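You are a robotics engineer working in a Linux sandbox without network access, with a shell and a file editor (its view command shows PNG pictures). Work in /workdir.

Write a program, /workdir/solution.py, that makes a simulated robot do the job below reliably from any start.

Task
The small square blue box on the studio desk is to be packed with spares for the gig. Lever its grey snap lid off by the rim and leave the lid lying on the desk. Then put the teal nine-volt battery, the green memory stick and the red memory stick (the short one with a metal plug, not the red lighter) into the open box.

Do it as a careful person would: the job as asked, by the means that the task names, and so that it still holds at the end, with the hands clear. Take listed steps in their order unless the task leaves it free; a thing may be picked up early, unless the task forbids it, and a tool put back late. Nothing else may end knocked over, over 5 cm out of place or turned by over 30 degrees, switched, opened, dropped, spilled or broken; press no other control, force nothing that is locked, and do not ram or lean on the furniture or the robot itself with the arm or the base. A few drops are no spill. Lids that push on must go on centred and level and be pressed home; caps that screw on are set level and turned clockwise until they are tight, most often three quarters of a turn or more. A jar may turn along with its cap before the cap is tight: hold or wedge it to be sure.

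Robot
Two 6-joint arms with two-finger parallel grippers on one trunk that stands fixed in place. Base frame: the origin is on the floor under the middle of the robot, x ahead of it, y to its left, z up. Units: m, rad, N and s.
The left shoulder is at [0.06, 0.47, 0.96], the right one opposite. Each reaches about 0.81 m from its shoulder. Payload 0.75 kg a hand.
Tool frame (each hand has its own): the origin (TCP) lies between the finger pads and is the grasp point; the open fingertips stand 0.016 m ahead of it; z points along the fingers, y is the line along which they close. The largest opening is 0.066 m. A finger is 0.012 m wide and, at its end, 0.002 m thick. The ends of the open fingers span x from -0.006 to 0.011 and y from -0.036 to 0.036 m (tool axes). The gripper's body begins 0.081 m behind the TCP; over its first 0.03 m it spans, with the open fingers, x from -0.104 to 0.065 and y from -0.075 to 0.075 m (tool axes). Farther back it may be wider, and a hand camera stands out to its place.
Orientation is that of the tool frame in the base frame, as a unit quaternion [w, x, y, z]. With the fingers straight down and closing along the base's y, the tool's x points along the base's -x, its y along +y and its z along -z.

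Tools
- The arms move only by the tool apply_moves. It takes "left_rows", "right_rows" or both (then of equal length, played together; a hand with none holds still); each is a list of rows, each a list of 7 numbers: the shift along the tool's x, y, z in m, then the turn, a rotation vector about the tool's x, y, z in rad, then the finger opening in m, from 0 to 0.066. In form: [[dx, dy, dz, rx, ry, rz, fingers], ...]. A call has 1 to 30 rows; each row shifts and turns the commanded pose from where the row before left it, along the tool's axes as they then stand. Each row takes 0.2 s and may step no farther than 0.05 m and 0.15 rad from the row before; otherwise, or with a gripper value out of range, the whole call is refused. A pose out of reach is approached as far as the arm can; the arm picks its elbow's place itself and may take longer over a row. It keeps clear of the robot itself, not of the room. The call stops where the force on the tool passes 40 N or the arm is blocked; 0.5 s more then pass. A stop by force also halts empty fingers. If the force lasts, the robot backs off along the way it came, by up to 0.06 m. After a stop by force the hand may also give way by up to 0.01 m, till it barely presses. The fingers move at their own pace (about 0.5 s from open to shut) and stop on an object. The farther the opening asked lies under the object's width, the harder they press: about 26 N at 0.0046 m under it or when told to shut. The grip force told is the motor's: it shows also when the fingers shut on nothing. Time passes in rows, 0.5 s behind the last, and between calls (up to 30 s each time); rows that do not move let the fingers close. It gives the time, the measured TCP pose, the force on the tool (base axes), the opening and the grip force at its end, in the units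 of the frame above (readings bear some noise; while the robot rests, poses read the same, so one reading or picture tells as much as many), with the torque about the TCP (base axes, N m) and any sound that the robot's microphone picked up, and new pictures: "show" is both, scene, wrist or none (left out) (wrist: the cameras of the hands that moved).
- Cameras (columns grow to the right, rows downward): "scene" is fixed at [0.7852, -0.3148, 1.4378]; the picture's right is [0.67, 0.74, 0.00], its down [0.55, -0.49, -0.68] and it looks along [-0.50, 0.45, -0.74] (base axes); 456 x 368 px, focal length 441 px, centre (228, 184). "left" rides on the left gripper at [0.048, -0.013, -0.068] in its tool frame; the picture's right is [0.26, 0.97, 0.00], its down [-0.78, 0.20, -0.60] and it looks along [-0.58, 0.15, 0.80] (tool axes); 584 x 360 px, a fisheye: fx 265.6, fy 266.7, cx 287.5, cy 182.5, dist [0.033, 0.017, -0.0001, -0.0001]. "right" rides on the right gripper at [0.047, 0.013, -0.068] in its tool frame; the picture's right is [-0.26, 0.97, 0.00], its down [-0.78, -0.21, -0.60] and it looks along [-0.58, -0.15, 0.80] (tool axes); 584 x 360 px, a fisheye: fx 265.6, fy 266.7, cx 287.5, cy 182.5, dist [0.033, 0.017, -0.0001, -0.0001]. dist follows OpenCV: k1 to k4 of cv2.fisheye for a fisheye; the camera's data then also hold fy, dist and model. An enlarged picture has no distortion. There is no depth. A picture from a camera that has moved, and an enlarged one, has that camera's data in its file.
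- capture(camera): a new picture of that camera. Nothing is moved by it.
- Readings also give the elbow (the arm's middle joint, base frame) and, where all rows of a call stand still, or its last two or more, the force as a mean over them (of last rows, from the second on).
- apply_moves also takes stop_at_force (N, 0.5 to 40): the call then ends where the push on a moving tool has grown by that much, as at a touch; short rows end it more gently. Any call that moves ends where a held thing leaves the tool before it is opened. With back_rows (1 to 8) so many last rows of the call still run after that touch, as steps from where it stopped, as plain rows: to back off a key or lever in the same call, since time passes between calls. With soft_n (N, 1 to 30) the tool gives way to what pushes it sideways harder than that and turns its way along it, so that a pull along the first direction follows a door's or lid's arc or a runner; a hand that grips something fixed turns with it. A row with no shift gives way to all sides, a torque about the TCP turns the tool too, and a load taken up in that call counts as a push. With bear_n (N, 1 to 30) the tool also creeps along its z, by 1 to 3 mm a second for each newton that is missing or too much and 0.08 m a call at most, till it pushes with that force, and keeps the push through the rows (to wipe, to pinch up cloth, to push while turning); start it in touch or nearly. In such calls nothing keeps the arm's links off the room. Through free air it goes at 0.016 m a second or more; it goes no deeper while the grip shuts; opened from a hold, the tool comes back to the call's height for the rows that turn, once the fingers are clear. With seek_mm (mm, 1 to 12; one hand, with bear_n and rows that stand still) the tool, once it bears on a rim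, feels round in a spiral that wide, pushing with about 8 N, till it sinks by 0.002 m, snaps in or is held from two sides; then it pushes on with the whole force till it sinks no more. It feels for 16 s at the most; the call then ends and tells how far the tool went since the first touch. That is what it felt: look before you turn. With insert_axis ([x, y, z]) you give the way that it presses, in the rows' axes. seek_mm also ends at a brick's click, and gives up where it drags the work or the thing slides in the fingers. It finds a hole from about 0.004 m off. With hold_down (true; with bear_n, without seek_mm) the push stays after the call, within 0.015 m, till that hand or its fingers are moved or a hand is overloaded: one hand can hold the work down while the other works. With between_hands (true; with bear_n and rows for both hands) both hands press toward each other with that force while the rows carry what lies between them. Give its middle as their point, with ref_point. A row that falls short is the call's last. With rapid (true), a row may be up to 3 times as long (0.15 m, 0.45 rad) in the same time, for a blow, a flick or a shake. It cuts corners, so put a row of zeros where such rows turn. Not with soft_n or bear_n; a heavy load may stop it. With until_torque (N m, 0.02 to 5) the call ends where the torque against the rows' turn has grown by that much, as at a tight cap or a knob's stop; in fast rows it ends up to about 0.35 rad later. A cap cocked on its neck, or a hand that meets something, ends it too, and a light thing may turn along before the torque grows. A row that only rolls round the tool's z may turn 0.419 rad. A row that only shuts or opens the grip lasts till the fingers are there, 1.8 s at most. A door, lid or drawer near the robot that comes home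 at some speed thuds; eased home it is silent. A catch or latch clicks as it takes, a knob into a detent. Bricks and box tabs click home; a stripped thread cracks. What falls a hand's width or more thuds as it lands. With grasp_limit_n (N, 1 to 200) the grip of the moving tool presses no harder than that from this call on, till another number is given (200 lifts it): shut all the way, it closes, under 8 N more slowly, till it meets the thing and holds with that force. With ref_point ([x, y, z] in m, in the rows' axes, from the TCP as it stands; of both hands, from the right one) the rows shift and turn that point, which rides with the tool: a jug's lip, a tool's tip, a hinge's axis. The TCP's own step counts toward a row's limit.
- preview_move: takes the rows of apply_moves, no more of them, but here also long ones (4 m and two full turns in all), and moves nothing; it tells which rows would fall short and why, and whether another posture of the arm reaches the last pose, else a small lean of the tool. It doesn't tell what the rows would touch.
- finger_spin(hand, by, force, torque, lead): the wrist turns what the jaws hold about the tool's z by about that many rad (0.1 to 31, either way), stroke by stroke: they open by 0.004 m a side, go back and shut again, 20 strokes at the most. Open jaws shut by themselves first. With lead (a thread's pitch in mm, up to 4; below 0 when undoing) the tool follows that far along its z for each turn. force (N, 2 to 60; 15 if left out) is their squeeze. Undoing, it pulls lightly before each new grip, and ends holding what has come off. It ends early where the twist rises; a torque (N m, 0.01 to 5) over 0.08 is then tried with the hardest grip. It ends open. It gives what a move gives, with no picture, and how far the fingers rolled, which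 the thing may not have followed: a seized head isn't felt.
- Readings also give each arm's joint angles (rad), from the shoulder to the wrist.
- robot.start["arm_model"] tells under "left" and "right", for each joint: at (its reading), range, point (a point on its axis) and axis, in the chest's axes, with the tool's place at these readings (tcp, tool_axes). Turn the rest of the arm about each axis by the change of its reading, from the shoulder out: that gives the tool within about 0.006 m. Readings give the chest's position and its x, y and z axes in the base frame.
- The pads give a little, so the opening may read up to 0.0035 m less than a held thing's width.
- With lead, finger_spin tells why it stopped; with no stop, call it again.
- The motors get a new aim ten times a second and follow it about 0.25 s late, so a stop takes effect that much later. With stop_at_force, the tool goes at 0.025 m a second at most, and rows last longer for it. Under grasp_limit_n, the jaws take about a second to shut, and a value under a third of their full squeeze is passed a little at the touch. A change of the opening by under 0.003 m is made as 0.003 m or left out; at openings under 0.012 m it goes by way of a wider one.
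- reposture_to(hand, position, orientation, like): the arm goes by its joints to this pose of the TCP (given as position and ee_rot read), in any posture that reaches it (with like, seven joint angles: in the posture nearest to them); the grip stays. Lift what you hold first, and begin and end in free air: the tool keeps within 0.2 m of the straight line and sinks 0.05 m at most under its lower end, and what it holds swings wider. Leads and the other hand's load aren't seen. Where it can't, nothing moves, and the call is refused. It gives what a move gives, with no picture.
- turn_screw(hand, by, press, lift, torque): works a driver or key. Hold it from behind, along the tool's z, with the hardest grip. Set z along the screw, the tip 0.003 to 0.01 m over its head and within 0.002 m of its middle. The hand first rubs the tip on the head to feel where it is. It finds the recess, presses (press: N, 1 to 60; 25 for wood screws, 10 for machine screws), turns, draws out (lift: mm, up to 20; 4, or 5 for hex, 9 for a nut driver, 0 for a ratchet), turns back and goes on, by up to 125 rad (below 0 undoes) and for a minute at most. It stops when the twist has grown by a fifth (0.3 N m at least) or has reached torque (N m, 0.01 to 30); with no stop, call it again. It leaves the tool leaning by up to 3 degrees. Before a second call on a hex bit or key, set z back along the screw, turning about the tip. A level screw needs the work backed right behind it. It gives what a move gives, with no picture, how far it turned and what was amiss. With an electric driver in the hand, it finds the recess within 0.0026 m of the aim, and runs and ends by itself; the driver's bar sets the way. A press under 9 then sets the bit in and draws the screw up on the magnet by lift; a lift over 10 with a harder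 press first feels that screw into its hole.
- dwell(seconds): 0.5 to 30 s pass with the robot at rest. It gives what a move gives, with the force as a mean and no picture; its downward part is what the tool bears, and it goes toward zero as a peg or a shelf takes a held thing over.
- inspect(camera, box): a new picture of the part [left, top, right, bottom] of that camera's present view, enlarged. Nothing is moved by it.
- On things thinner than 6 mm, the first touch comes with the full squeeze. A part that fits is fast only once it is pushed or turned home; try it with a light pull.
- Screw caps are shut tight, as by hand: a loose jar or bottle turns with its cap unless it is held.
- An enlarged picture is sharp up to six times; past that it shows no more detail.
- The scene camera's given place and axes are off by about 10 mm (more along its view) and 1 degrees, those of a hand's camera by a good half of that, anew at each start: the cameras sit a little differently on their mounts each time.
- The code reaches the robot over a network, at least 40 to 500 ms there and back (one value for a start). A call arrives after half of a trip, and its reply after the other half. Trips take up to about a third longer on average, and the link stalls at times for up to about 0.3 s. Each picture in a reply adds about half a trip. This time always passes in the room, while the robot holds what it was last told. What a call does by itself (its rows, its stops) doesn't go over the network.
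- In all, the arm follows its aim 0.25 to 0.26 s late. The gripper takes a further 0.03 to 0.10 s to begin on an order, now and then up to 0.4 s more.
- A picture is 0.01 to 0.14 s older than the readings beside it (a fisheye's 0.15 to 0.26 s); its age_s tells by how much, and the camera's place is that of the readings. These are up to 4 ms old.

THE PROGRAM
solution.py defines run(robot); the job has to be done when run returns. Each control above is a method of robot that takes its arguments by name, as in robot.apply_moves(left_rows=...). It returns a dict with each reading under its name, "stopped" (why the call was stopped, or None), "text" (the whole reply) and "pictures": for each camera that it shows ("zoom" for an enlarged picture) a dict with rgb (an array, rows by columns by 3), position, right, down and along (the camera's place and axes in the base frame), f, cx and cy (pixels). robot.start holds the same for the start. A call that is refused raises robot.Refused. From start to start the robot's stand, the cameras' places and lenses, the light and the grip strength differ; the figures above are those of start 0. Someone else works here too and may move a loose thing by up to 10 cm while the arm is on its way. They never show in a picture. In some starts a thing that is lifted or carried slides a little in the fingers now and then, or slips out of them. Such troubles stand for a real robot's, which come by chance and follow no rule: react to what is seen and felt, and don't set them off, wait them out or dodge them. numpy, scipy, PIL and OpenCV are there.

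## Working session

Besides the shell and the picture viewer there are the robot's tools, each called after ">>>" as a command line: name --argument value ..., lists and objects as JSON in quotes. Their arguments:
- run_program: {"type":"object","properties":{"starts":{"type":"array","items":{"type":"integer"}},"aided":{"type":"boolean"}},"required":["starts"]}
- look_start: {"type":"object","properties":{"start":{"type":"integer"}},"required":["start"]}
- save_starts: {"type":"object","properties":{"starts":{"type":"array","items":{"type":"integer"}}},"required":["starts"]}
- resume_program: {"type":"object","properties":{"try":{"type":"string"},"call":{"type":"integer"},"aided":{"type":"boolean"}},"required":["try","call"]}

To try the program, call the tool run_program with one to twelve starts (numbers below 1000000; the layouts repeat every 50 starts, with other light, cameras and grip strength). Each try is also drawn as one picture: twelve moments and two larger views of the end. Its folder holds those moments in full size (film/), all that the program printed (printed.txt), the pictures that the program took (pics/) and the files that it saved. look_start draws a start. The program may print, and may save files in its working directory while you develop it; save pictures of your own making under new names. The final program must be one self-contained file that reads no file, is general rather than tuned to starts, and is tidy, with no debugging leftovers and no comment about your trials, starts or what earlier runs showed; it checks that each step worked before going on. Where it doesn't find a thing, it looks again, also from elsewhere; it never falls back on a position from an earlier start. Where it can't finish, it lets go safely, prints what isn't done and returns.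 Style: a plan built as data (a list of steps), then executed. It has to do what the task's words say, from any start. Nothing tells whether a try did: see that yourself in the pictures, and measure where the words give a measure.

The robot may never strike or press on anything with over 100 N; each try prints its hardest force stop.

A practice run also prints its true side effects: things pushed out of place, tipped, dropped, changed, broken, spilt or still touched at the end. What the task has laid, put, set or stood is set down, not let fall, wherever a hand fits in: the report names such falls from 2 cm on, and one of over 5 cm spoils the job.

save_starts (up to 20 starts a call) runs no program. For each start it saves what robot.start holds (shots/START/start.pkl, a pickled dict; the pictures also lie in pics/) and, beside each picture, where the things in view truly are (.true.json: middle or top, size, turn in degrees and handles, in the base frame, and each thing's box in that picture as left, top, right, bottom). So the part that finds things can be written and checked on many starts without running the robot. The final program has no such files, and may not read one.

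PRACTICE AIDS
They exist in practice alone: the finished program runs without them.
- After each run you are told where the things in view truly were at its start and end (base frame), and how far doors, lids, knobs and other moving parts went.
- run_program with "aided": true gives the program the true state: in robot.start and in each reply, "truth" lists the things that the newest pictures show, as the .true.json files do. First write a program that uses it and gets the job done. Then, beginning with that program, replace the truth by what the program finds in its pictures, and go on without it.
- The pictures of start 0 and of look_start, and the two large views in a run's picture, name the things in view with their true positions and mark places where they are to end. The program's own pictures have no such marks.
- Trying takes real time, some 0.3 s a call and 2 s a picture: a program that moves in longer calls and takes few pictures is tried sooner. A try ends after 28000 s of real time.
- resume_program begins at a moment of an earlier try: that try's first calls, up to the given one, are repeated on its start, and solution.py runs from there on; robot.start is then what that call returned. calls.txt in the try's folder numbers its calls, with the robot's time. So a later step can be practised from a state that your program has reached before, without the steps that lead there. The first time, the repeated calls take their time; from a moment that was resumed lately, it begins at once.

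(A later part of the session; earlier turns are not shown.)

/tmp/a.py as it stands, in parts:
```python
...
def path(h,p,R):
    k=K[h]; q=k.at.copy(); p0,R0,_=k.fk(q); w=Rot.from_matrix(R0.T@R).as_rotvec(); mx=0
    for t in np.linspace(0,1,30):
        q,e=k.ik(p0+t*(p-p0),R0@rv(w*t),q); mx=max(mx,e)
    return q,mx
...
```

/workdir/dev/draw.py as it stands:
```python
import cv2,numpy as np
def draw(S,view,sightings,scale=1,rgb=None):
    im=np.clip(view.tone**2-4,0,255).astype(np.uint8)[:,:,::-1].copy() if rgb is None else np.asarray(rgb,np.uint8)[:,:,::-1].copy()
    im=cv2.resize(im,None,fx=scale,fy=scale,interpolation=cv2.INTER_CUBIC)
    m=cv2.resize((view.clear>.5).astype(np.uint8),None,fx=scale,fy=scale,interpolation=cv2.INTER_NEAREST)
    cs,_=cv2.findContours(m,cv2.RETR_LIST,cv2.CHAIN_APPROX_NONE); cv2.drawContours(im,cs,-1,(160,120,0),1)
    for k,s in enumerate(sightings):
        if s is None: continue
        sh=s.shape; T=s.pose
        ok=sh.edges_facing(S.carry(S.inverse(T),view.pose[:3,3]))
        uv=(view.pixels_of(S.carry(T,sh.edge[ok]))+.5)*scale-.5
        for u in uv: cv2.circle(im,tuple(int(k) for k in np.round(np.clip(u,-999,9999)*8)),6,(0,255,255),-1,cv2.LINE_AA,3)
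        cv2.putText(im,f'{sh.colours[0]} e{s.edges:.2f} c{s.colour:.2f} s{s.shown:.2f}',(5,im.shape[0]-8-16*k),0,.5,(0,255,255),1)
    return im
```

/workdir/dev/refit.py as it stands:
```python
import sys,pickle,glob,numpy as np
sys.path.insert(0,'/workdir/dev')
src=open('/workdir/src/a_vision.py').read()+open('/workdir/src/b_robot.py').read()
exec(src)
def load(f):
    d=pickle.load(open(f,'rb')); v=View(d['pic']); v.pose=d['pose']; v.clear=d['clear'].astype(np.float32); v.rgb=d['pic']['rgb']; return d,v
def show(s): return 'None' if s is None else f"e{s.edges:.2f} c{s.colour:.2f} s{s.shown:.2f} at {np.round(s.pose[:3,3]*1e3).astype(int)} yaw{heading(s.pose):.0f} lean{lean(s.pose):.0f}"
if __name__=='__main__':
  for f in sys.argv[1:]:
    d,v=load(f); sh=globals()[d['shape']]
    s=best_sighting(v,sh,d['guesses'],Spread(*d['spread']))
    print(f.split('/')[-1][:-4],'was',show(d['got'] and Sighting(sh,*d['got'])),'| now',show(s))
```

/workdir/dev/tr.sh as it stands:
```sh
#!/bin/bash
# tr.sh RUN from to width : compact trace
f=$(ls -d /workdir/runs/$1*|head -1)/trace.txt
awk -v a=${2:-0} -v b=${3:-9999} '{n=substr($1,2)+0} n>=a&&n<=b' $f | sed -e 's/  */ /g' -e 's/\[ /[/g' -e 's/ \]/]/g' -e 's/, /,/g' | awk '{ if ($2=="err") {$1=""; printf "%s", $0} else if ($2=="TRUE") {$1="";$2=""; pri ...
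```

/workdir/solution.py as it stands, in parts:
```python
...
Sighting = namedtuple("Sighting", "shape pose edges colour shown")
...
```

>>> run_program --starts '[1,6,7,8,10,11]' --aided true

```text
start 1: the program crashed; ended at 7 s after 4 calls; force stops 0; side effects: none; picture: runs/042_start1/film.png
truly, at the start (base frame, m): ear plug box middle [0.49, 0.13, 0.771], turned -90.0 degrees; nine volt battery middle [0.53, -0.09, 0.792], turned -90.0 degrees; memory stick middle [0.476, -0.03, 0.787], turned -90.0 degrees; memory stick middle [0.566, -0.02, 0.787], turned -90.0 degrees; ear plug box lid middle [0.49, 0.13, 0.803], turned -90.0 degrees; laptop lid middle [0.526, -0.141, 0.78], turned to -0.0 degrees (shut 0.0, open 103.0); laptop middle [0.533, -0.141, 0.761], turned -86.0 degrees; video adapter middle [0.62, 0.165, 0.755], turned 76.0 degrees; white adapter lead middle [0.565, 0.077, 0.759]; usb plug middle [0.566, 0.07, 0.754], turned 80.0 degrees; loose usb cable middle [0.659, 0.182, 0.755]; usb plug middle [0.677, 0.316, 0.754], turned -62.0 degrees; first f key middle [0.514, -0.474, 0.856], turned to -0.0 degrees (shut 0.0, open 4.0); red keyboard octave down button middle [0.625, -0.421, 0.88], slid to -0.0 (shut 0.0, open 0.002); first f sharp key middle [0.534, -0.486, 0.865], turned to -0.0 degrees (shut 0.0, open 6.0); loose audio cable middle [0.752, 0.159, 0.763]
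truly, at the end (base frame, m): ear plug box middle [0.49, 0.13, 0.771], turned -90.0 degrees; nine volt battery middle [0.53, -0.09, 0.792], turned -90.0 degrees; memory stick middle [0.476, -0.03, 0.787], turned -90.0 degrees; memory stick middle [0.566, -0.02, 0.787], turned -90.0 degrees; ear plug box lid middle [0.49, 0.13, 0.803], turned -90.0 degrees; laptop lid middle [0.526, -0.141, 0.78], turned to -0.0 degrees (shut 0.0, open 103.0); laptop middle [0.533, -0.141, 0.761], turned -86.0 degrees; white adapter lead middle [0.565, 0.077, 0.759]; usb plug middle [0.566, 0.07, 0.754], turned 80.0 degrees; loose usb cable middle [0.659, 0.182, 0.755]; usb plug middle [0.677, 0.316, 0.754], turned -62.0 degrees
truly, parts that move: laptop lid turns from 0 (shut) to 103 (open) degrees: -0 at the start, -0 to -0 on the way, -0 at the end; first f key turns from 0 (shut) to 4 (open) degrees: -0 at the start, -0 to -0 on the way, -0 at the end; red keyboard octave down button slides from 0 (shut) to 2 (open) mm: -0 at the start, -0 to -0 on the way, -0 at the end; first f sharp key turns from 0 (shut) to 6 (open) degrees: -0 at the start, -0 to -0 on the way, -0 at the end
Traceback (most recent call last):
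  File "solution.py", line 1257, in run
    t=_tm.process_time(); _run(_Robot(robot)); _p('cpu',_tm.process_time()-t)
                          ~~~~^^^^^^^^^^^^^^^
  File "solution.py", line 1185, in run
    if not carry_out(job, step):
           ~~~~~~~~~^^^^^^^^^^^
  File "solution.py", line 1176, in carry_out
    if attempt(job, *step):
       ~~~~~~~^^^^^^^^^^^^
  File "solution.py", line 1167, in attempt
    action(job, *things)
    ~~~~~~^^^^^^^^^^^^^^
  File "solution.py", line 931, in open_box
    box, bare = self.survey(self.left)
                ~~~~~~~~~~~^^^^^^^^^^^
  File "solution.py", line 1217, in g
    _p('==',name,*[getattr(x,'name',x if isinstance(x,Grip) else '') for x in a]); return f(self,*a,**k)
                                                                                          ~^^^^^^^^^^^^^
  File "solution.py", line 901, in survey
    x, y = self.find(BOX).pose[:2, 3]
           ~~~~~~~~~^^^^^
  File "solution.py", line 881, in find
    hint = self.spot(self.scene(), thing) or around or self.known.get(BOX)
           ~~~~~~~~~^^^^^^^^^^^^^^^^^^^^^
  File "solution.py", line 846, in spot
    seen = best_sighting(view, shape, likely_places(view, shape, floor), spread)
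  File "solution.py", line 1241, in best_sighting
    cv2.imwrite(tag+'.jpg',_draw(_S,view,[s],1,view.rgb),[cv2.IMWRITE_JPEG_QUALITY,88])
                           ~~~~~^^^^^^^^^^^^^^^^^^^^^^^^
  File "/workdir/dev/draw.py", line 11, in draw
    uv=(view.pixels_of(S.carry(T,sh.edge[ok]))+.5)*scale-.5
                                 ~~~~~~~^^^^
IndexError: boolean index did not match indexed array along axis 1; size of axis is 3 but size of corresponding boolean axis is 236

start 6: the program crashed; ended at 6 s after 4 calls; force stops 0; side effects: none; picture: runs/042_start6/film.png
truly, at the start (base frame, m): ear plug box middle [0.49, 0.08, 0.771], turned -90.0 degrees; nine volt battery middle [0.53, -0.14, 0.792], turned -90.0 degrees; memory stick middle [0.476, -0.08, 0.787], turned -90.0 degrees; memory stick middle [0.566, -0.07, 0.787], turned -90.0 degrees; ear plug box lid middle [0.49, 0.08, 0.803], turned -90.0 degrees; laptop lid middle [0.526, -0.191, 0.78], turned to -0.0 degrees (shut 0.0, open 103.0); laptop middle [0.533, -0.191, 0.761], turned -86.0 degrees; white adapter lead middle [0.565, 0.027, 0.759]; video adapter middle [0.62, 0.115, 0.755], turned 76.0 degrees; usb plug middle [0.566, 0.02, 0.754], turned 80.0 degrees; loose usb cable middle [0.659, 0.132, 0.755]; usb plug middle [0.677, 0.266, 0.754], turned -62.0 degrees; jack plug middle [0.622, 0.006, 0.754], turned 13.0 degrees; kick fader middle [0.464, -0.498, 0.815], slid to -0.0 (shut 0.0, open 0.08)
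truly, at the end (base frame, m): ear plug box middle [0.49, 0.08, 0.771], turned -90.0 degrees; nine volt battery middle [0.53, -0.14, 0.792], turned -90.0 degrees; memory stick middle [0.476, -0.08, 0.787], turned -90.0 degrees; memory stick middle [0.566, -0.07, 0.787], turned -90.0 degrees; ear plug box lid middle [0.49, 0.08, 0.803], turned -90.0 degrees; laptop lid middle [0.526, -0.191, 0.78], turned to -0.0 degrees (shut 0.0, open 103.0); laptop middle [0.533, -0.191, 0.761], turned -86.0 degrees; white adapter lead middle [0.565, 0.027, 0.759]; usb plug middle [0.566, 0.02, 0.754], turned 80.0 degrees; video adapter middle [0.62, 0.115, 0.755], turned 76.0 degrees; loose usb cable middle [0.659, 0.132, 0.755]; jack plug middle [0.622, 0.006, 0.754], turned 13.0 degrees; usb plug middle [0.677, 0.266, 0.754], turned -62.0 degrees
truly, parts that move: laptop lid turns from 0 (shut) to 103 (open) degrees: -0 at the start, -0 to -0 on the way, -0 at the end; kick fader slides from 0 (shut) to 80 (open) mm: -0 at the start, -0 to -0 on the way, -0 at the end
Traceback (most recent call last):
  File "solution.py", line 1257, in run
    t=_tm.process_time(); _run(_Robot(robot)); _p('cpu',_tm.process_time()-t)
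                          ~~~~^^^^^^^^^^^^^^^
  File "solution.py", line 1185, in run
    if not carry_out(job, step):
           ~~~~~~~~~^^^^^^^^^^^
  File "solution.py", line 1176, in carry_out
    if attempt(job, *step):
       ~~~~~~~^^^^^^^^^^^^
  File "solution.py", line 1167, in attempt
    action(job, *things)
    ~~~~~~^^^^^^^^^^^^^^
  File "solution.py", line 931, in open_box
    box, bare = self.survey(self.left)
                ~~~~~~~~~~~^^^^^^^^^^^
  File "solution.py", line 1217, in g
    _p('==',name,*[getattr(x,'name',x if isinstance(x,Grip) else '') for x in a]); return f(self,*a,**k)
                                                                                          ~^^^^^^^^^^^^^
  File "solution.py", line 901, in survey
    x, y = self.find(BOX).pose[:2, 3]
           ~~~~~~~~~^^^^^
  File "solution.py", line 881, in find
    hint = self.spot(self.scene(), thing) or around or self.known.get(BOX)
           ~~~~~~~~~^^^^^^^^^^^^^^^^^^^^^
  File "solution.py", line 846, in spot
    seen = best_sighting(view, shape, likely_places(view, shape, floor), spread)
  File "solution.py", line 1241, in best_sighting
    cv2.imwrite(tag+'.jpg',_draw(_S,view,[s],1,view.rgb),[cv2.IMWRITE_JPEG_QUALITY,88])
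                           ~~~~~^^^^^^^^^^^^^^^^^^^^^^^^
  File "/workdir/dev/draw.py", line 11, in draw
    uv=(view.pixels_of(S.carry(T,sh.edge[ok]))+.5)*scale-.5
                                 ~~~~~~~^^^^
IndexError: boolean index did not match indexed array along axis 1; size of axis is 3 but size of corresponding boolean axis is 236

start 7: the program crashed; ended at 6 s after 4 calls; force stops 0; side effects: none; picture: runs/042_start7/film.png
truly, at the start (base frame, m): ear plug box middle [0.49, 0.13, 0.771], turned -90.0 degrees; nine volt battery middle [0.53, -0.09, 0.792], turned -90.0 degrees; memory stick middle [0.476, -0.03, 0.787], turned -90.0 degrees; memory stick middle [0.566, -0.02, 0.787], turned -90.0 degrees; laptop lid middle [0.526, -0.141, 0.78], turned to -0.0 degrees (shut 0.0, open 103.0); laptop middle [0.533, -0.141, 0.761], turned -86.0 degrees; ear plug box lid middle [0.49, 0.13, 0.803], turned -90.0 degrees; white adapter lead middle [0.565, 0.077, 0.759]; usb plug middle [0.566, 0.07, 0.754], turned 80.0 degrees; video adapter middle [0.62, 0.165, 0.755], turned 76.0 degrees; usb plug middle [0.674, 0.031, 0.754], turned 38.0 degrees; loose usb cable middle [0.659, 0.182, 0.755]; first f key middle [0.514, -0.474, 0.856], turned to -0.0 degrees (shut 0.0, open 4.0)
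truly, at the end (base frame, m): ear plug box middle [0.49, 0.13, 0.771], turned -90.0 degrees; nine volt battery middle [0.53, -0.09, 0.792], turned -90.0 degrees; memory stick middle [0.476, -0.03, 0.787], turned -90.0 degrees; memory stick middle [0.566, -0.02, 0.787], turned -90.0 degrees; laptop lid middle [0.526, -0.141, 0.78], turned to -0.0 degrees (shut 0.0, open 103.0); laptop middle [0.533, -0.141, 0.761], turned -86.0 degrees; ear plug box lid middle [0.49, 0.13, 0.803], turned -90.0 degrees; white adapter lead middle [0.565, 0.077, 0.759]; usb plug middle [0.566, 0.07, 0.754], turned 80.0 degrees
truly, parts that move: laptop lid turns from 0 (shut) to 103 (open) degrees: -0 at the start, -0 to -0 on the way, -0 at the end; first f key turns from 0 (shut) to 4 (open) degrees: -0 at the start, -0 to -0 on the way, -0 at the end
Traceback (most recent call last):
  File "solution.py", line 1257, in run
    t=_tm.process_time(); _run(_Robot(robot)); _p('cpu',_tm.process_time()-t)
                          ~~~~^^^^^^^^^^^^^^^
  File "solution.py", line 1185, in run
    if not carry_out(job, step):
           ~~~~~~~~~^^^^^^^^^^^
  File "solution.py", line 1176, in carry_out
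    if attempt(job, *step):
       ~~~~~~~^^^^^^^^^^^^
  File "solution.py", line 1167, in attempt
    action(job, *things)
    ~~~~~~^^^^^^^^^^^^^^
  File "solution.py", line 931, in open_box
    box, bare = self.survey(self.left)
                ~~~~~~~~~~~^^^^^^^^^^^
  File "solution.py", line 1217, in g
    _p('==',name,*[getattr(x,'name',x if isinstance(x,Grip) else '') for x in a]); return f(self,*a,**k)
                                                                                          ~^^^^^^^^^^^^^
  File "solution.py", line 901, in survey
    x, y = self.find(BOX).pose[:2, 3]
           ~~~~~~~~~^^^^^
  File "solution.py", line 881, in find
    hint = self.spot(self.scene(), thing) or around or self.known.get(BOX)
           ~~~~~~~~~^^^^^^^^^^^^^^^^^^^^^
  File "solution.py", line 846, in spot
    seen = best_sighting(view, shape, likely_places(view, shape, floor), spread)
  File "solution.py", line 1241, in best_sighting
    cv2.imwrite(tag+'.jpg',_draw(_S,view,[s],1,view.rgb),[cv2.IMWRITE_JPEG_QUALITY,88])
                           ~~~~~^^^^^^^^^^^^^^^^^^^^^^^^
  File "/workdir/dev/draw.py", line 11, in draw
    uv=(view.pixels_of(S.carry(T,sh.edge[ok]))+.5)*scale-.5
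                                 ~~~~~~~^^^^
IndexError: boolean index did not match indexed array along axis 1; size of axis is 3 but size of corresponding boolean axis is 236

start 8: the program crashed; ended at 6 s after 4 calls; force stops 0; side effects: none; picture: runs/042_start8/film.png
truly, at the start (base frame, m): ear plug box middle [0.39, 0.08, 0.771], turned -90.0 degrees; nine volt battery middle [0.43, -0.14, 0.792], turned -90.0 degrees; memory stick middle [0.376, -0.08, 0.787], turned -90.0 degrees; memory stick middle [0.466, -0.07, 0.787], turned -90.0 degrees; laptop lid middle [0.426, -0.191, 0.78], turned to -0.0 degrees (shut 0.0, open 103.0); ear plug box lid middle [0.39, 0.08, 0.803], turned -90.0 degrees; laptop middle [0.433, -0.191, 0.761], turned -86.0 degrees; white adapter lead middle [0.465, 0.027, 0.759]; usb plug middle [0.466, 0.02, 0.754], turned 80.0 degrees; video adapter middle [0.52, 0.115, 0.755], turned 76.0 degrees; jack plug middle [0.522, 0.006, 0.754], turned 13.0 degrees; loose usb cable middle [0.56, 0.131, 0.755]; usb plug middle [0.577, 0.265, 0.754], turned -62.0 degrees; usb plug middle [0.574, -0.019, 0.754], turned 38.0 degrees; usb hub lead middle [0.628, -0.226, 0.754]; loose audio cable middle [0.652, 0.108, 0.763]
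truly, at the end (base frame, m): ear plug box middle [0.39, 0.08, 0.771], turned -90.0 degrees; nine volt battery middle [0.43, -0.14, 0.792], turned -90.0 degrees; memory stick middle [0.376, -0.08, 0.787], turned -90.0 degrees; memory stick middle [0.466, -0.07, 0.787], turned -90.0 degrees; ear plug box lid middle [0.39, 0.08, 0.803], turned -90.0 degrees; laptop lid middle [0.426, -0.191, 0.78], turned to -0.0 degrees (shut 0.0, open 103.0); laptop middle [0.433, -0.191, 0.761], turned -86.0 degrees; white adapter lead middle [0.465, 0.027, 0.759]; usb plug middle [0.466, 0.02, 0.754], turned 80.0 degrees; video adapter middle [0.52, 0.115, 0.755], turned 76.0 degrees; jack plug middle [0.522, 0.006, 0.754], turned 13.0 degrees; loose usb cable middle [0.56, 0.131, 0.755]; usb plug middle [0.577, 0.265, 0.754], turned -62.0 degrees; usb plug middle [0.574, -0.019, 0.754], turned 38.0 degrees; usb hub lead middle [0.628, -0.226, 0.754]; loose audio cable middle [0.652, 0.108, 0.763]
truly, parts that move: laptop lid turns from 0 (shut) to 103 (open) degrees: -0 at the start, -0 to -0 on the way, -0 at the end
Traceback (most recent call last):
  File "solution.py", line 1257, in run
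    t=_tm.process_time(); _run(_Robot(robot)); _p('cpu',_tm.process_time()-t)
                          ~~~~^^^^^^^^^^^^^^^
  File "solution.py", line 1185, in run
    if not carry_out(job, step):
           ~~~~~~~~~^^^^^^^^^^^
  File "solution.py", line 1176, in carry_out
    if attempt(job, *step):
       ~~~~~~~^^^^^^^^^^^^
  File "solution.py", line 1167, in attempt
    action(job, *things)
    ~~~~~~^^^^^^^^^^^^^^
  File "solution.py", line 931, in open_box
    box, bare = self.survey(self.left)
                ~~~~~~~~~~~^^^^^^^^^^^
  File "solution.py", line 1217, in g
    _p('==',name,*[getattr(x,'name',x if isinstance(x,Grip) else '') for x in a]); return f(self,*a,**k)
                                                                                          ~^^^^^^^^^^^^^
  File "solution.py", line 901, in survey
    x, y = self.find(BOX).pose[:2, 3]
           ~~~~~~~~~^^^^^
  File "solution.py", line 881, in find
    hint = self.spot(self.scene(), thing) or around or self.known.get(BOX)
           ~~~~~~~~~^^^^^^^^^^^^^^^^^^^^^
  File "solution.py", line 846, in spot
    seen = best_sighting(view, shape, likely_places(view, shape, floor), spread)
  File "solution.py", line 1241, in best_sighting
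    cv2.imwrite(tag+'.jpg',_draw(_S,view,[s],1,view.rgb),[cv2.IMWRITE_JPEG_QUALITY,88])
                           ~~~~~^^^^^^^^^^^^^^^^^^^^^^^^
  File "/workdir/dev/draw.py", line 11, in draw
    uv=(view.pixels_of(S.carry(T,sh.edge[ok]))+.5)*scale-.5
                                 ~~~~~~~^^^^
IndexError: boolean index did not match indexed array along axis 1; size of axis is 3 but size of corresponding boolean axis is 236

start 10: the program crashed; ended at 6 s after 4 calls; force stops 0; side effects: none; picture: runs/042_start10/film.png
truly, at the start (base frame, m): ear plug box middle [0.44, 0.03, 0.771], turned -90.0 degrees; nine volt battery middle [0.48, -0.19, 0.792], turned -90.0 degrees; memory stick middle [0.426, -0.13, 0.787], turned -90.0 degrees; memory stick middle [0.516, -0.12, 0.787], turned -90.0 degrees; ear plug box lid middle [0.44, 0.03, 0.803], turned -90.0 degrees; laptop lid middle [0.476, -0.241, 0.78], turned to -0.0 degrees (shut 0.0, open 103.0); laptop middle [0.483, -0.241, 0.761], turned -86.0 degrees; white adapter lead middle [0.515, -0.023, 0.759]; usb plug middle [0.516, -0.03, 0.754], turned 80.0 degrees; video adapter middle [0.57, 0.065, 0.755], turned 76.0 degrees; loose usb cable middle [0.61, 0.081, 0.755]; jack plug middle [0.572, -0.044, 0.754], turned 13.0 degrees; usb plug middle [0.627, 0.215, 0.754], turned -62.0 degrees; kick fader middle [0.414, -0.548, 0.815], slid to -0.0 (shut 0.0, open 0.08); red keyboard octave down button middle [0.575, -0.521, 0.88], slid to -0.0 (shut 0.0, open 0.002); first f key middle [0.464, -0.574, 0.856], turned to -0.0 degrees (shut 0.0, open 4.0)
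truly, at the end (base frame, m): ear plug box middle [0.44, 0.03, 0.771], turned -90.0 degrees; nine volt battery middle [0.48, -0.19, 0.792], turned -90.0 degrees; memory stick middle [0.426, -0.13, 0.787], turned -90.0 degrees; memory stick middle [0.516, -0.12, 0.787], turned -90.0 degrees; ear plug box lid middle [0.44, 0.03, 0.803], turned -90.0 degrees; laptop lid middle [0.476, -0.241, 0.78], turned to -0.0 degrees (shut 0.0, open 103.0); laptop middle [0.483, -0.241, 0.761], turned -86.0 degrees; white adapter lead middle [0.515, -0.023, 0.759]; usb plug middle [0.516, -0.03, 0.754], turned 80.0 degrees; video adapter middle [0.57, 0.065, 0.755], turned 76.0 degrees; loose usb cable middle [0.61, 0.081, 0.755]; jack plug middle [0.572, -0.044, 0.754], turned 13.0 degrees; kick fader middle [0.414, -0.548, 0.815], slid to -0.0 (shut 0.0, open 0.08); usb plug middle [0.627, 0.215, 0.754], turned -62.0 degrees; first f key middle [0.464, -0.574, 0.856], turned to -0.0 degrees (shut 0.0, open 4.0); snare fader middle [0.414, -0.583, 0.815], slid to -0.0 (shut 0.0, open 0.08)
truly, parts that move: laptop lid turns from 0 (shut) to 103 (open) degrees: -0 at the start, -0 to -0 on the way, -0 at the end; kick fader slides from 0 (shut) to 80 (open) mm: -0 at the start, -0 to -0 on the way, -0 at the end; red keyboard octave down button slides from 0 (shut) to 2 (open) mm: -0 at the start, -0 to -0 on the way, -0 at the end; first f key turns from 0 (shut) to 4 (open) degrees: -0 at the start, -0 to -0 on the way, -0 at the end; snare fader slides from 0 (shut) to 80 (open) mm: -0 at the start, -0 to -0 on the way, -0 at the end
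Traceback (most recent call last):
  File "solution.py", line 1257, in run
    t=_tm.process_time(); _run(_Robot(robot)); _p('cpu',_tm.process_time()-t)
                          ~~~~^^^^^^^^^^^^^^^
  File "solution.py", line 1185, in run
    if not carry_out(job, step):
           ~~~~~~~~~^^^^^^^^^^^
  File "solution.py", line 1176, in carry_out
    if attempt(job, *step):
       ~~~~~~~^^^^^^^^^^^^
  File "solution.py", line 1167, in attempt
    action(job, *things)
    ~~~~~~^^^^^^^^^^^^^^
  File "solution.py", line 931, in open_box
    box, bare = self.survey(self.left)
                ~~~~~~~~~~~^^^^^^^^^^^
  File "solution.py", line 1217, in g
    _p('==',name,*[getattr(x,'name',x if isinstance(x,Grip) else '') for x in a]); return f(self,*a,**k)
                                                                                          ~^^^^^^^^^^^^^
  File "solution.py", line 901, in survey
    x, y = self.find(BOX).pose[:2, 3]
           ~~~~~~~~~^^^^^
  File "solution.py", line 881, in find
    hint = self.spot(self.scene(), thing) or around or self.known.get(BOX)
           ~~~~~~~~~^^^^^^^^^^^^^^^^^^^^^
  File "solution.py", line 846, in spot
    seen = best_sighting(view, shape, likely_places(view, shape, floor), spread)
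  File "solution.py", line 1241, in best_sighting
    cv2.imwrite(tag+'.jpg',_draw(_S,view,[s],1,view.rgb),[cv2.IMWRITE_JPEG_QUALITY,88])
                           ~~~~~^^^^^^^^^^^^^^^^^^^^^^^^
  File "/workdir/dev/draw.py", line 11, in draw
    uv=(view.pixels_of(S.carry(T,sh.edge[ok]))+.5)*scale-.5
                                 ~~~~~~~^^^^
IndexError: boolean index did not match indexed array along axis 1; size of axis is 3 but size of corresponding boolean axis is 236

start 11: the program crashed; ended at 7 s after 4 calls; force stops 0; side effects: none; picture: runs/042_start11/film.png
truly, at the start (base frame, m): ear plug box middle [0.44, 0.08, 0.771], turned -90.0 degrees; nine volt battery middle [0.48, -0.14, 0.792], turned -90.0 degrees; memory stick middle [0.426, -0.08, 0.787], turned -90.0 degrees; memory stick middle [0.516, -0.07, 0.787], turned -90.0 degrees; ear plug box lid middle [0.44, 0.08, 0.803], turned -90.0 degrees; white adapter lead middle [0.515, 0.027, 0.759]; usb plug middle [0.516, 0.02, 0.754], turned 80.0 degrees; video adapter middle [0.57, 0.115, 0.755], turned 76.0 degrees; laptop lid middle [0.476, -0.191, 0.78], turned to -0.0 degrees (shut 0.0, open 103.0); laptop middle [0.483, -0.191, 0.761], turned -86.0 degrees; loose usb cable middle [0.609, 0.132, 0.755]; jack plug middle [0.572, 0.006, 0.754], turned 13.0 degrees; usb plug middle [0.627, 0.266, 0.754], turned -62.0 degrees; usb plug middle [0.624, -0.019, 0.754], turned 38.0 degrees
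truly, at the end (base frame, m): ear plug box middle [0.44, 0.08, 0.771], turned -90.0 degrees; nine volt battery middle [0.48, -0.14, 0.792], turned -90.0 degrees; memory stick middle [0.426, -0.08, 0.787], turned -90.0 degrees; memory stick middle [0.516, -0.07, 0.787], turned -90.0 degrees; ear plug box lid middle [0.44, 0.08, 0.803], turned -90.0 degrees; white adapter lead middle [0.515, 0.027, 0.759]; usb plug middle [0.516, 0.02, 0.754], turned 80.0 degrees; video adapter middle [0.57, 0.115, 0.755], turned 76.0 degrees; laptop lid middle [0.476, -0.191, 0.78], turned to -0.0 degrees (shut 0.0, open 103.0); laptop middle [0.483, -0.191, 0.761], turned -86.0 degrees; jack plug middle [0.572, 0.006, 0.754], turned 13.0 degrees; loose usb cable middle [0.609, 0.132, 0.755]; usb plug middle [0.627, 0.266, 0.754], turned -62.0 degrees
truly, parts that move: laptop lid turns from 0 (shut) to 103 (open) degrees: -0 at the start, -0 to -0 on the way, -0 at the end
Traceback (most recent call last):
  File "solution.py", line 1257, in run
    t=_tm.process_time(); _run(_Robot(robot)); _p('cpu',_tm.process_time()-t)
                          ~~~~^^^^^^^^^^^^^^^
  File "solution.py", line 1185, in run
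    if not carry_out(job, step):
           ~~~~~~~~~^^^^^^^^^^^
  File "solution.py", line 1176, in carry_out
    if attempt(job, *step):
       ~~~~~~~^^^^^^^^^^^^
  File "solution.py", line 1167, in attempt
    action(job, *things)
    ~~~~~~^^^^^^^^^^^^^^
  File "solution.py", line 931, in open_box
    box, bare = self.survey(self.left)
                ~~~~~~~~~~~^^^^^^^^^^^
  File "solution.py", line 1217, in g
    _p('==',name,*[getattr(x,'name',x if isinstance(x,Grip) else '') for x in a]); return f(self,*a,**k)
                                                                                          ~^^^^^^^^^^^^^
  File "solution.py", line 901, in survey
    x, y = self.find(BOX).pose[:2, 3]
           ~~~~~~~~~^^^^^
  File "solution.py", line 881, in find
    hint = self.spot(self.scene(), thing) or around or self.known.get(BOX)
           ~~~~~~~~~^^^^^^^^^^^^^^^^^^^^^
  File "solution.py", line 846, in spot
    seen = best_sighting(view, shape, likely_places(view, shape, floor), spread)
  File "solution.py", line 1241, in best_sighting
    cv2.imwrite(tag+'.jpg',_draw(_S,view,[s],1,view.rgb),[cv2.IMWRITE_JPEG_QUALITY,88])
                           ~~~~~^^^^^^^^^^^^^^^^^^^^^^^^
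  File "/workdir/dev/draw.py", line 11, in draw
    uv=(view.pixels_of(S.carry(T,sh.edge[ok]))+.5)*scale-.5
                                 ~~~~~~~^^^^
IndexError: boolean index did not match indexed array along axis 1; size of axis is 3 but size of corresponding boolean axis is 236
```

```bash
cd /workdir; grep -n edges_facing dev/*.py; sed -i -E 's/(edges_facing\([^;]*\))(;|$)/\1[0]\2/' dev/draw.py; grep -n edges_facing dev/draw.py; python3 -m pyflakes solution.py 2>&1 | head -3; python3 - <<'E'
import sys,types; sys.path.insert(0,'/workdir/dev')
import refit as R
from draw import draw
d,v=R.load('/workdir/runs/041_start0/v049_035_BATTERY.pkl')
s=R.Sighting(R.BATTERY,*d['got']); print(draw(R,v,[s],1,v.rgb).shape)
E
```

```text
dev/draw.py:10:        ok=sh.edges_facing(S.carry(S.inverse(T),view.pose[:3,3]))
dev/solution_026.py:154:    def edges_facing(self, eye):
dev/solution_026.py:368:        seen = shape.edges_facing(self.eyes)[:, some] * view.sample(view.clear, pixels)
dev/solution_026.py:404:        usable = shape.edges_facing(eye) & (view.sample(view.clear, pixels) > 0.99)
10:        ok=sh.edges_facing(S.carry(S.inverse(T),view.pose[:3,3]))[0]
python3.13: No module named pyflakes
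(360, 584, 3)
```

>>> run_program --starts '[1]' --aided true

```text
start 1: the program ran to its end; ended at 430 s after 244 calls; force stops 6, the hardest at 40 N; side effects: none; picture: runs/043_start1/film.png
truly, at the start (base frame, m): ear plug box middle [0.49, 0.13, 0.771], turned -90.0 degrees; nine volt battery middle [0.53, -0.09, 0.792], turned -90.0 degrees; memory stick middle [0.476, -0.03, 0.787], turned -90.0 degrees; memory stick middle [0.566, -0.02, 0.787], turned -90.0 degrees; ear plug box lid middle [0.49, 0.13, 0.803], turned -90.0 degrees; laptop lid middle [0.526, -0.141, 0.78], turned to -0.0 degrees (shut 0.0, open 103.0); laptop middle [0.533, -0.141, 0.761], turned -86.0 degrees; video adapter middle [0.62, 0.165, 0.755], turned 76.0 degrees; white adapter lead middle [0.565, 0.077, 0.759]; usb plug middle [0.566, 0.07, 0.754], turned 80.0 degrees; loose usb cable middle [0.659, 0.182, 0.755]; usb plug middle [0.677, 0.316, 0.754], turned -62.0 degrees; first f key middle [0.514, -0.474, 0.856], turned to -0.0 degrees (shut 0.0, open 4.0); red keyboard octave down button middle [0.625, -0.421, 0.88], slid to -0.0 (shut 0.0, open 0.002); first f sharp key middle [0.534, -0.486, 0.865], turned to -0.0 degrees (shut 0.0, open 6.0); loose audio cable middle [0.752, 0.159, 0.763]
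truly, at the end (base frame, m): ear plug box middle [0.496, 0.129, 0.771], turned -100.0 degrees; nine volt battery middle [0.53, -0.09, 0.792], turned -90.0 degrees; memory stick middle [0.476, -0.03, 0.787], turned -90.0 degrees; memory stick middle [0.566, -0.02, 0.787], turned -90.0 degrees; first f key middle [0.514, -0.474, 0.856], turned to -0.0 degrees (shut 0.0, open 4.0); ear plug box lid middle [0.496, 0.129, 0.803], turned -100.0 degrees; first f sharp key middle [0.534, -0.486, 0.865], turned to -0.0 degrees (shut 0.0, open 6.0); laptop lid middle [0.526, -0.141, 0.78], turned to -0.0 degrees (shut 0.0, open 103.0); first b key middle [0.515, -0.544, 0.856], turned to -0.0 degrees (shut 0.0, open 4.0); red keyboard octave down button middle [0.625, -0.421, 0.88], slid to -0.0 (shut 0.0, open 0.002); second c key middle [0.515, -0.564, 0.856], turned to -0.0 degrees (shut 0.0, open 4.0); laptop middle [0.533, -0.141, 0.761], turned -86.0 degrees; red keyboard arp button middle [0.625, -0.451, 0.88], slid to -0.0 (shut 0.0, open 0.002); second d key middle [0.511, -0.588, 0.855], turned to -0.0 degrees (shut 0.0, open 4.0); red keyboard hold button middle [0.626, -0.481, 0.88], slid to -0.0 (shut 0.0, open 0.002); second d sharp key middle [0.535, -0.599, 0.865], turned to -0.0 degrees (shut 0.0, open 6.0)
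truly, parts that move: laptop lid turns from 0 (shut) to 103 (open) degrees: -0 at the start, -0 to -0 on the way, -0 at the end; first f key turns from 0 (shut) to 4 (open) degrees: -0 at the start, -0 to -0 on the way, -0 at the end; red keyboard octave down button slides from 0 (shut) to 2 (open) mm: -0 at the start, -0 to -0 on the way, -0 at the end; first f sharp key turns from 0 (shut) to 6 (open) degrees: -0 at the start, -0 to -0 on the way, -0 at the end; red keyboard octave up button slides from 0 (shut) to 2 (open) mm: -0 at the start, -0 to -0 on the way, -0 at the end; red keyboard cutoff knob turns from 0 (shut) to 270 (open) degrees: 108 at the start, 108 to 108 on the way, 108 at the end; first b key turns from 0 (shut) to 4 (open) degrees: -0 at the start, -0 to -0 on the way, -0 at the end; second c key turns from 0 (shut) to 4 (open) degrees: -0 at the start, -0 to -0 on the way, -0 at the end
lever the lid off and lay it on the desk: the lid's snap did not let go
lever the lid off and lay it on the desk: stopped in row 2 (right hand): the force on the tool passed its limit at 40 N (the readings are from after the stop); the commanded pose is now the measured one
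lever the lid off and lay it on the desk: stopped in row 2 (right hand): the force on the tool passed its limit at 40 N (the readings are from after the stop); the commanded pose is now the measured one
lever the lid off and lay it on the desk: the lid's snap did not let go
lever the lid off and lay it on the desk: stopped in row 2 (right hand): the force on the tool passed its limit at 40 N (the readings are from after the stop); the commanded pose is now the measured one
lever the lid off and lay it on the desk: stopped in row 2 (right hand): the force on the tool passed its limit at 40 N (the readings are from after the stop); the commanded pose is now the measured one
lever the lid off and lay it on the desk: stopped in row 2 (right hand): the force on the tool passed its limit at 40 N (the readings are from after the stop); the commanded pose is now the measured one
lever the lid off and lay it on the desk: stopped in row 2 (right hand): the force on the tool passed its limit at 40 N (the readings are from after the stop); the commanded pose is now the measured one
Not done: lever the lid off and lay it on the desk; put the battery into the box; put the green memory stick into the box; put the red memory stick into the box
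```

```bash
cd /workdir; dev/tr.sh 043_start1 11 62 150 | grep -v -e wide -e "BOX near" | sed -e 's/box \[[0-9,]*\] y/b y/' -e 's/ | lid.*//' | head -90
```

```text
[11] l 479,168,815 lag -2,1,4 w44.9 f0 r 483,80,824 lag -0,-4,-0 w18.0 f0 err -1,-1,1 -0,-2,-2
  T  b y-90 t0
[12] l 481,160,809 lag -0,3,4 w44.9 f0 r 486,91,818 lag 2,-0,4 w18.4 f0 err -0,1,0 2,2,3
[12] == spring_snap 
  T  b y-90 t0
[13] l 481,160,808 lag -0,4,3 w44.9 f0 r 485,91,818 lag 3,-1,-0 w18.4 f1
  T  b y-90 t0
[14] l 481,160,807 lag 1,5,2 w45.2 f0 r 485,91,818 lag 4,-2,-5 w18.4 f0
[15] l 482,160,807 lag 2,6,2 w45.2 f0 r 485,91,818 lag 4,-4,-9 w18.7 f1
  T  b y-91 t0
[16] l 482,159,807 lag 3,7,2 w45.2 f1 r 484,91,818 lag 5,-5,-14 w18.4 f1
  T  b y-91 t0
[17] l 482,158,807 lag 4,7,2 w45.2 f0 r 483,90,819 lag 4,-7,-18 w18.4 f2
  T  b y-91 t0
[18] l 482,158,807 lag 5,8,2 w45.6 f1 r 482,90,819 lag 3,-8,-22 w18.7 f1
  T  b y-92 t2
[19] l 482,157,806 lag 6,9,1 w45.6 f1 r 482,91,821 lag 4,-8,-24 w18.4 f2
  T  b y-92 t3
[20] l 483,157,806 lag 7,10,0 w45.6 f2 r 482,92,822 lag 4,-9,-23 w18.4 f2
  T  b y-91 t4
[21] l 482,157,805 lag 8,11,-0 w45.6 f1 r 483,92,824 lag 5,-10,-22 w18.4 f1
  T  b y-90 t6
[22] l 482,157,804 lag 9,13,-1 w45.6 f2 r 483,93,826 lag 6,-10,-19 w18.4 f1
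  T  b y-89 t9
[23] l 481,157,803 lag 9,14,-2 w45.6 f2 r 484,94,829 lag 7,-11,-16 w18.4 f1
  T  b y-90 t11
[24] l 481,156,803 lag 9,15,-2 w45.9 f2 r 485,95,831 lag 9,-11,-15 w18.7 f2
  T  b y-90 t11
[25] l 481,156,803 lag 9,15,-2 w46.2 f3 r 485,95,831 lag 10,-12,-14 w18.7 f1
  T  b y-90 t12
[26] l 481,156,803 lag 9,16,-2 w46.2 f3 r 485,95,832 lag 12,-13,-14 w18.7 f2
  T  b y-90 t12
[27] l 481,155,803 lag 10,17,-2 w46.6 f4 r 486,95,832 lag 13,-14,-13 w18.7 f2
[28] l 481,155,803 lag 11,18,-2 w46.6 f5 r 486,95,833 lag 15,-16,-13 w18.7 f2
  T  lid [489,134,809] y-90 t12
[29] l 481,155,803 lag 12,19,-2 w46.6 f5 r 487,95,834 lag 17,-17,-12 w19.0 f2
  T  b y-90 t12
[30] l 481,154,803 lag 12,20,-2 w46.6 f4 r 487,95,834 lag 19,-18,-12 w19.0 f3
  T  b y-90 t12
[31] l 481,154,803 lag 13,21,-2 w46.6 f5 r 487,95,834 lag 21,-19,-12 w19.0 f4
[32] l 482,154,803 lag 14,22,-2 w46.9 f4 r 487,95,834 lag 22,-21,-12 w19.0 f3
  T  b y-90 t12
[33] l 482,154,803 lag 15,23,-2 w46.9 f6 r 488,94,834 lag 25,-22,-12 w19.4 f3
  T  lid [490,133,809] y-90 t13
[34] l 482,153,803 lag 16,24,-2 w46.9 f5 r 488,94,834 lag 26,-24,-11 w19.4 f4
[34] == recover
  T  b y-94 t0
[35] l 483,156,803 lag 1,3,0 w47.9 f0 r 485,95,833 lag -2,1,-1 w40.5 f0
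[36] l 486,196,809 lag -0,2,-12 w47.9 f0 r 467,69,843 lag -4,1,-21 w40.5 f0 err 3,2,-1 -0,2,1
[37] l 487,197,880 lag -3,3,-14 w47.9 f0 err 1,0,2
[38] r 470,70,882 lag -4,-2,-26 w40.5 f0 err 3,1,4
[38] == survey left
[39] r 301,-296,986 lag 2,4,-5 w40.5 f0 err 1,4,-1
[40] l 403,167,949 lag 1,5,-3 w59.8 f0 err 1,0,-5
[41] == close_in 
[42] l 503,235,882 lag -1,2,2 w44.9 f0 r 500,64,877 lag -3,-2,-0 w18.4 f0 err 1,1,1 -4,-1,-4
[43] l 486,188,836 lag 1,4,3 w44.9 f0 r 479,69,844 lag 2,2,4 w18.4 f0 err 1,2,1 -0,2,-3
[44] l 480,169,813 lag -1,1,2 w44.9 f0 r 476,86,831 lag -1,-2,4 w18.4 f0 err -1,-1,-1 -1,2,4
  T  b y-94 t0
[45] l 483,160,806 lag -0,2,2 w44.9 f0 r 478,90,819 lag 2,-2,5 w18.7 f0 err 1,0,-2 0,0,3
[45] == spring_snap 
[46] l 483,159,806 lag 1,2,2 w44.9 f0 r 478,90,819 lag 2,-4,-2 w18.7 f1
[47] l 483,158,805 lag 2,3,1 w45.2 f0 r 478,90,819 lag 2,-5,-6 w18.7 f1
[48] l 483,157,805 lag 2,3,1 w45.2 f0 r 478,90,820 lag 3,-6,-10 w18.4 f0
  T  b y-95 t0
[49] l 483,157,804 lag 4,4,0 w45.2 f1 r 477,90,819 lag 2,-8,-15 w18.7 f1
[50] l 482,156,804 lag 3,5,-1 w45.2 f0 r 477,89,819 lag 2,-9,-19 w18.7 f1
  T  b y-95 t2
[51] l 482,156,802 lag 4,6,-2 w45.6 f1 r 478,90,822 lag 3,-10,-21 w18.7 f1
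  T  b y-94 t3
[52] l 481,156,802 lag 4,7,-2 w45.6 f0 r 478,90,823 lag 3,-11,-20 w18.7 f0
  T  b y-94 t5
[53] l 482,156,802 lag 5,8,-2 w45.6 f0 r 479,92,826 lag 5,-11,-17 w18.7 f1
  T  b y-94 t9
[54] l 482,156,802 lag 6,9,-2 w45.6 f1 r 480,93,828 lag 7,-11,-14 w19.0 f1
  T  b y-94 t9
[55] l 482,156,802 lag 7,10,-2 w45.9 f2 r 480,93,829 lag 8,-12,-14 w19.0 f1
[56] l 482,155,802 lag 8,11,-2 w45.9 f2 r 481,93,829 lag 9,-14,-14 w19.0 f2
  T  b y-94 t9
[57] l 482,155,802 lag 9,12,-3 w45.9 f2 r 481,93,830 lag 10,-15,-13 w19.0 f2
[58] l 482,154,801 lag 10,13,-3 w45.9 f3 r 481,93,830 lag 12,-16,-13 w19.0 f2
  T  b y-94 t9
[59] l 482,154,801 lag 10,14,-3 w46.2 f3 r 481,93,830 lag 13,-18,-13 w19.4 f2
  T  lid [490,131,808] y-94 t9
[60] l 482,154,801 lag 11,15,-3 w46.2 f3 r 482,93,831 lag 15,-19,-12 w19.7 f3
  T  b y-93 t9
[61] l 482,154,801 lag 12,16,-3 w46.2 f4 r 482,93,831 lag 17,-20,-12 w19.7 f4
[62] HEARD None stopped in row 2 (right hand): the force on the tool passed its limit at 40 N (the readings are from after the stop); the commanded po
  T  lid [491,131,808] y-93 t9
```

```bash
cd /workdir; cat dev/exp.py; ls runs | tr '\n' ' '; grep -l pop runs/*/printed.txt runs/*/trace.txt | tr '\n' ' '
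```

```text
import numpy as np
from scipy.spatial.transform import Rotation as R
np.set_printoptions(precision=1,suppress=True,linewidth=200)
class X:
    """relative moves in base axes from a resumed state"""
    def __init__(s,robot,gl=0.045,gr=0.018):
        s.r=robot; s.last=robot.start; s.g=dict(left=gl,right=gr); s.n=0; s.tot=dict(left=np.zeros(3),right=np.zeros(3)); s.tp=''
        s.rot={h:s.R(h) for h in s.g}
    def R(s,h):
        w,x,y,z=s.last[h+'_ee_rot']; return R.from_quat([x,y,z,w]).as_matrix()
    def p(s,h): return np.array(s.last[h+'_position'])*1e3
    def go(s,l=(0,0,0),r=(0,0,0),gl=None,gr=None,n=1,tag='',show='scene',wl=(0,0,0),wr=(0,0,0),quiet=False,**kw):
        if gl is not None: s.g['left']=gl/1e3
        if gr is not None: s.g['right']=gr/1e3
        rows={}
        for h,d,w in(('left',l,wl),('right',r,wr)):
            d=np.array(d,float); s.tot[h]+=d; rows[h+'_rows']=[]
            for k in range(n):
                t=s.rot[h].T@np.radians(w)/n
                rows[h+'_rows'].append([*(s.rot[h].T@d/1e3/n),*t,s.g[h]]); s.rot[h]=s.rot[h]@R.from_rotvec(t).as_matrix()
        a=s.last=s.r.apply_moves(**rows,show=show,**kw); s.n+=1
        t=' '.join(f"{t['name'][-3:]} {','.join(str(round(k*1e3)) for k in t['centre'])} y{t['yaw']:.0f} t{t['tilt']}" for t in a.get('truth') or [] if t['name'][:4]=='ear ')
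        f=lambda v:','.join(f'{k:.0f}' for k in v)
        if not quiet or a.get('heard'): print(s.n,tag,' '.join(f"{h[0]} {','.join(f'{k:.1f}' for k in s.p(h))} c{f(s.tot[h])} F{f(a[h+'_ft_force'])} w{a[h+'_gripper_width']*1e3:.1f} f{a[h+'_finger_force']:.0f} |" for h in s.g),t if t!=s.tp else '',a.get('heard') or '',(a['stopped'] or '')[15:55])
        s.tp=t
        return bool(a.get('heard'))
class Pop(Exception): pass
def m(x,tag,gl=None,gr=None,**k):
    if x.go(tag=tag,gl=gl or x.last['left_gripper_width']*1e3,gr=gr or x.last['right_gripper_width']*1e3,**k): raise Pop
002_start1 004_start0 005_start0 006_start0 007_start0 007_start4 008_start0 009_start0 010_start0 011_start2 012_start2 013_start5 014_start5 015_start5 016_start5 017_start5 018_start2 019_start5 020_start5 021_start5 022_start5 023_start5 024_start5 025_start5 026_start5 027_start5 028_start5 029_start5 030_start5 031_start5 032_start5 033_start5 034_start5 035_start5 036_start5 037_start5 038_start2 038_start5 039_start5 040_start1 040_start2 041_start0 041_start1 041_start3 042_start1 042_start10 042_start11 042_start6 042_start7 042_start8 043_start1 runs/011_start2/printed.txt runs/019_start5/printed.txt runs/034_start5/printed.txt runs/035_start5/printed.txt runs/026_start5/trace.txt runs/036_start5/trace.txt runs/037_start5/trace.txt runs/039_start5/trace.txt runs/040_start2/trace.txt runs/041_start0/trace.txt runs/041_start1/trace.txt runs/041_start3/trace.txt 
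```

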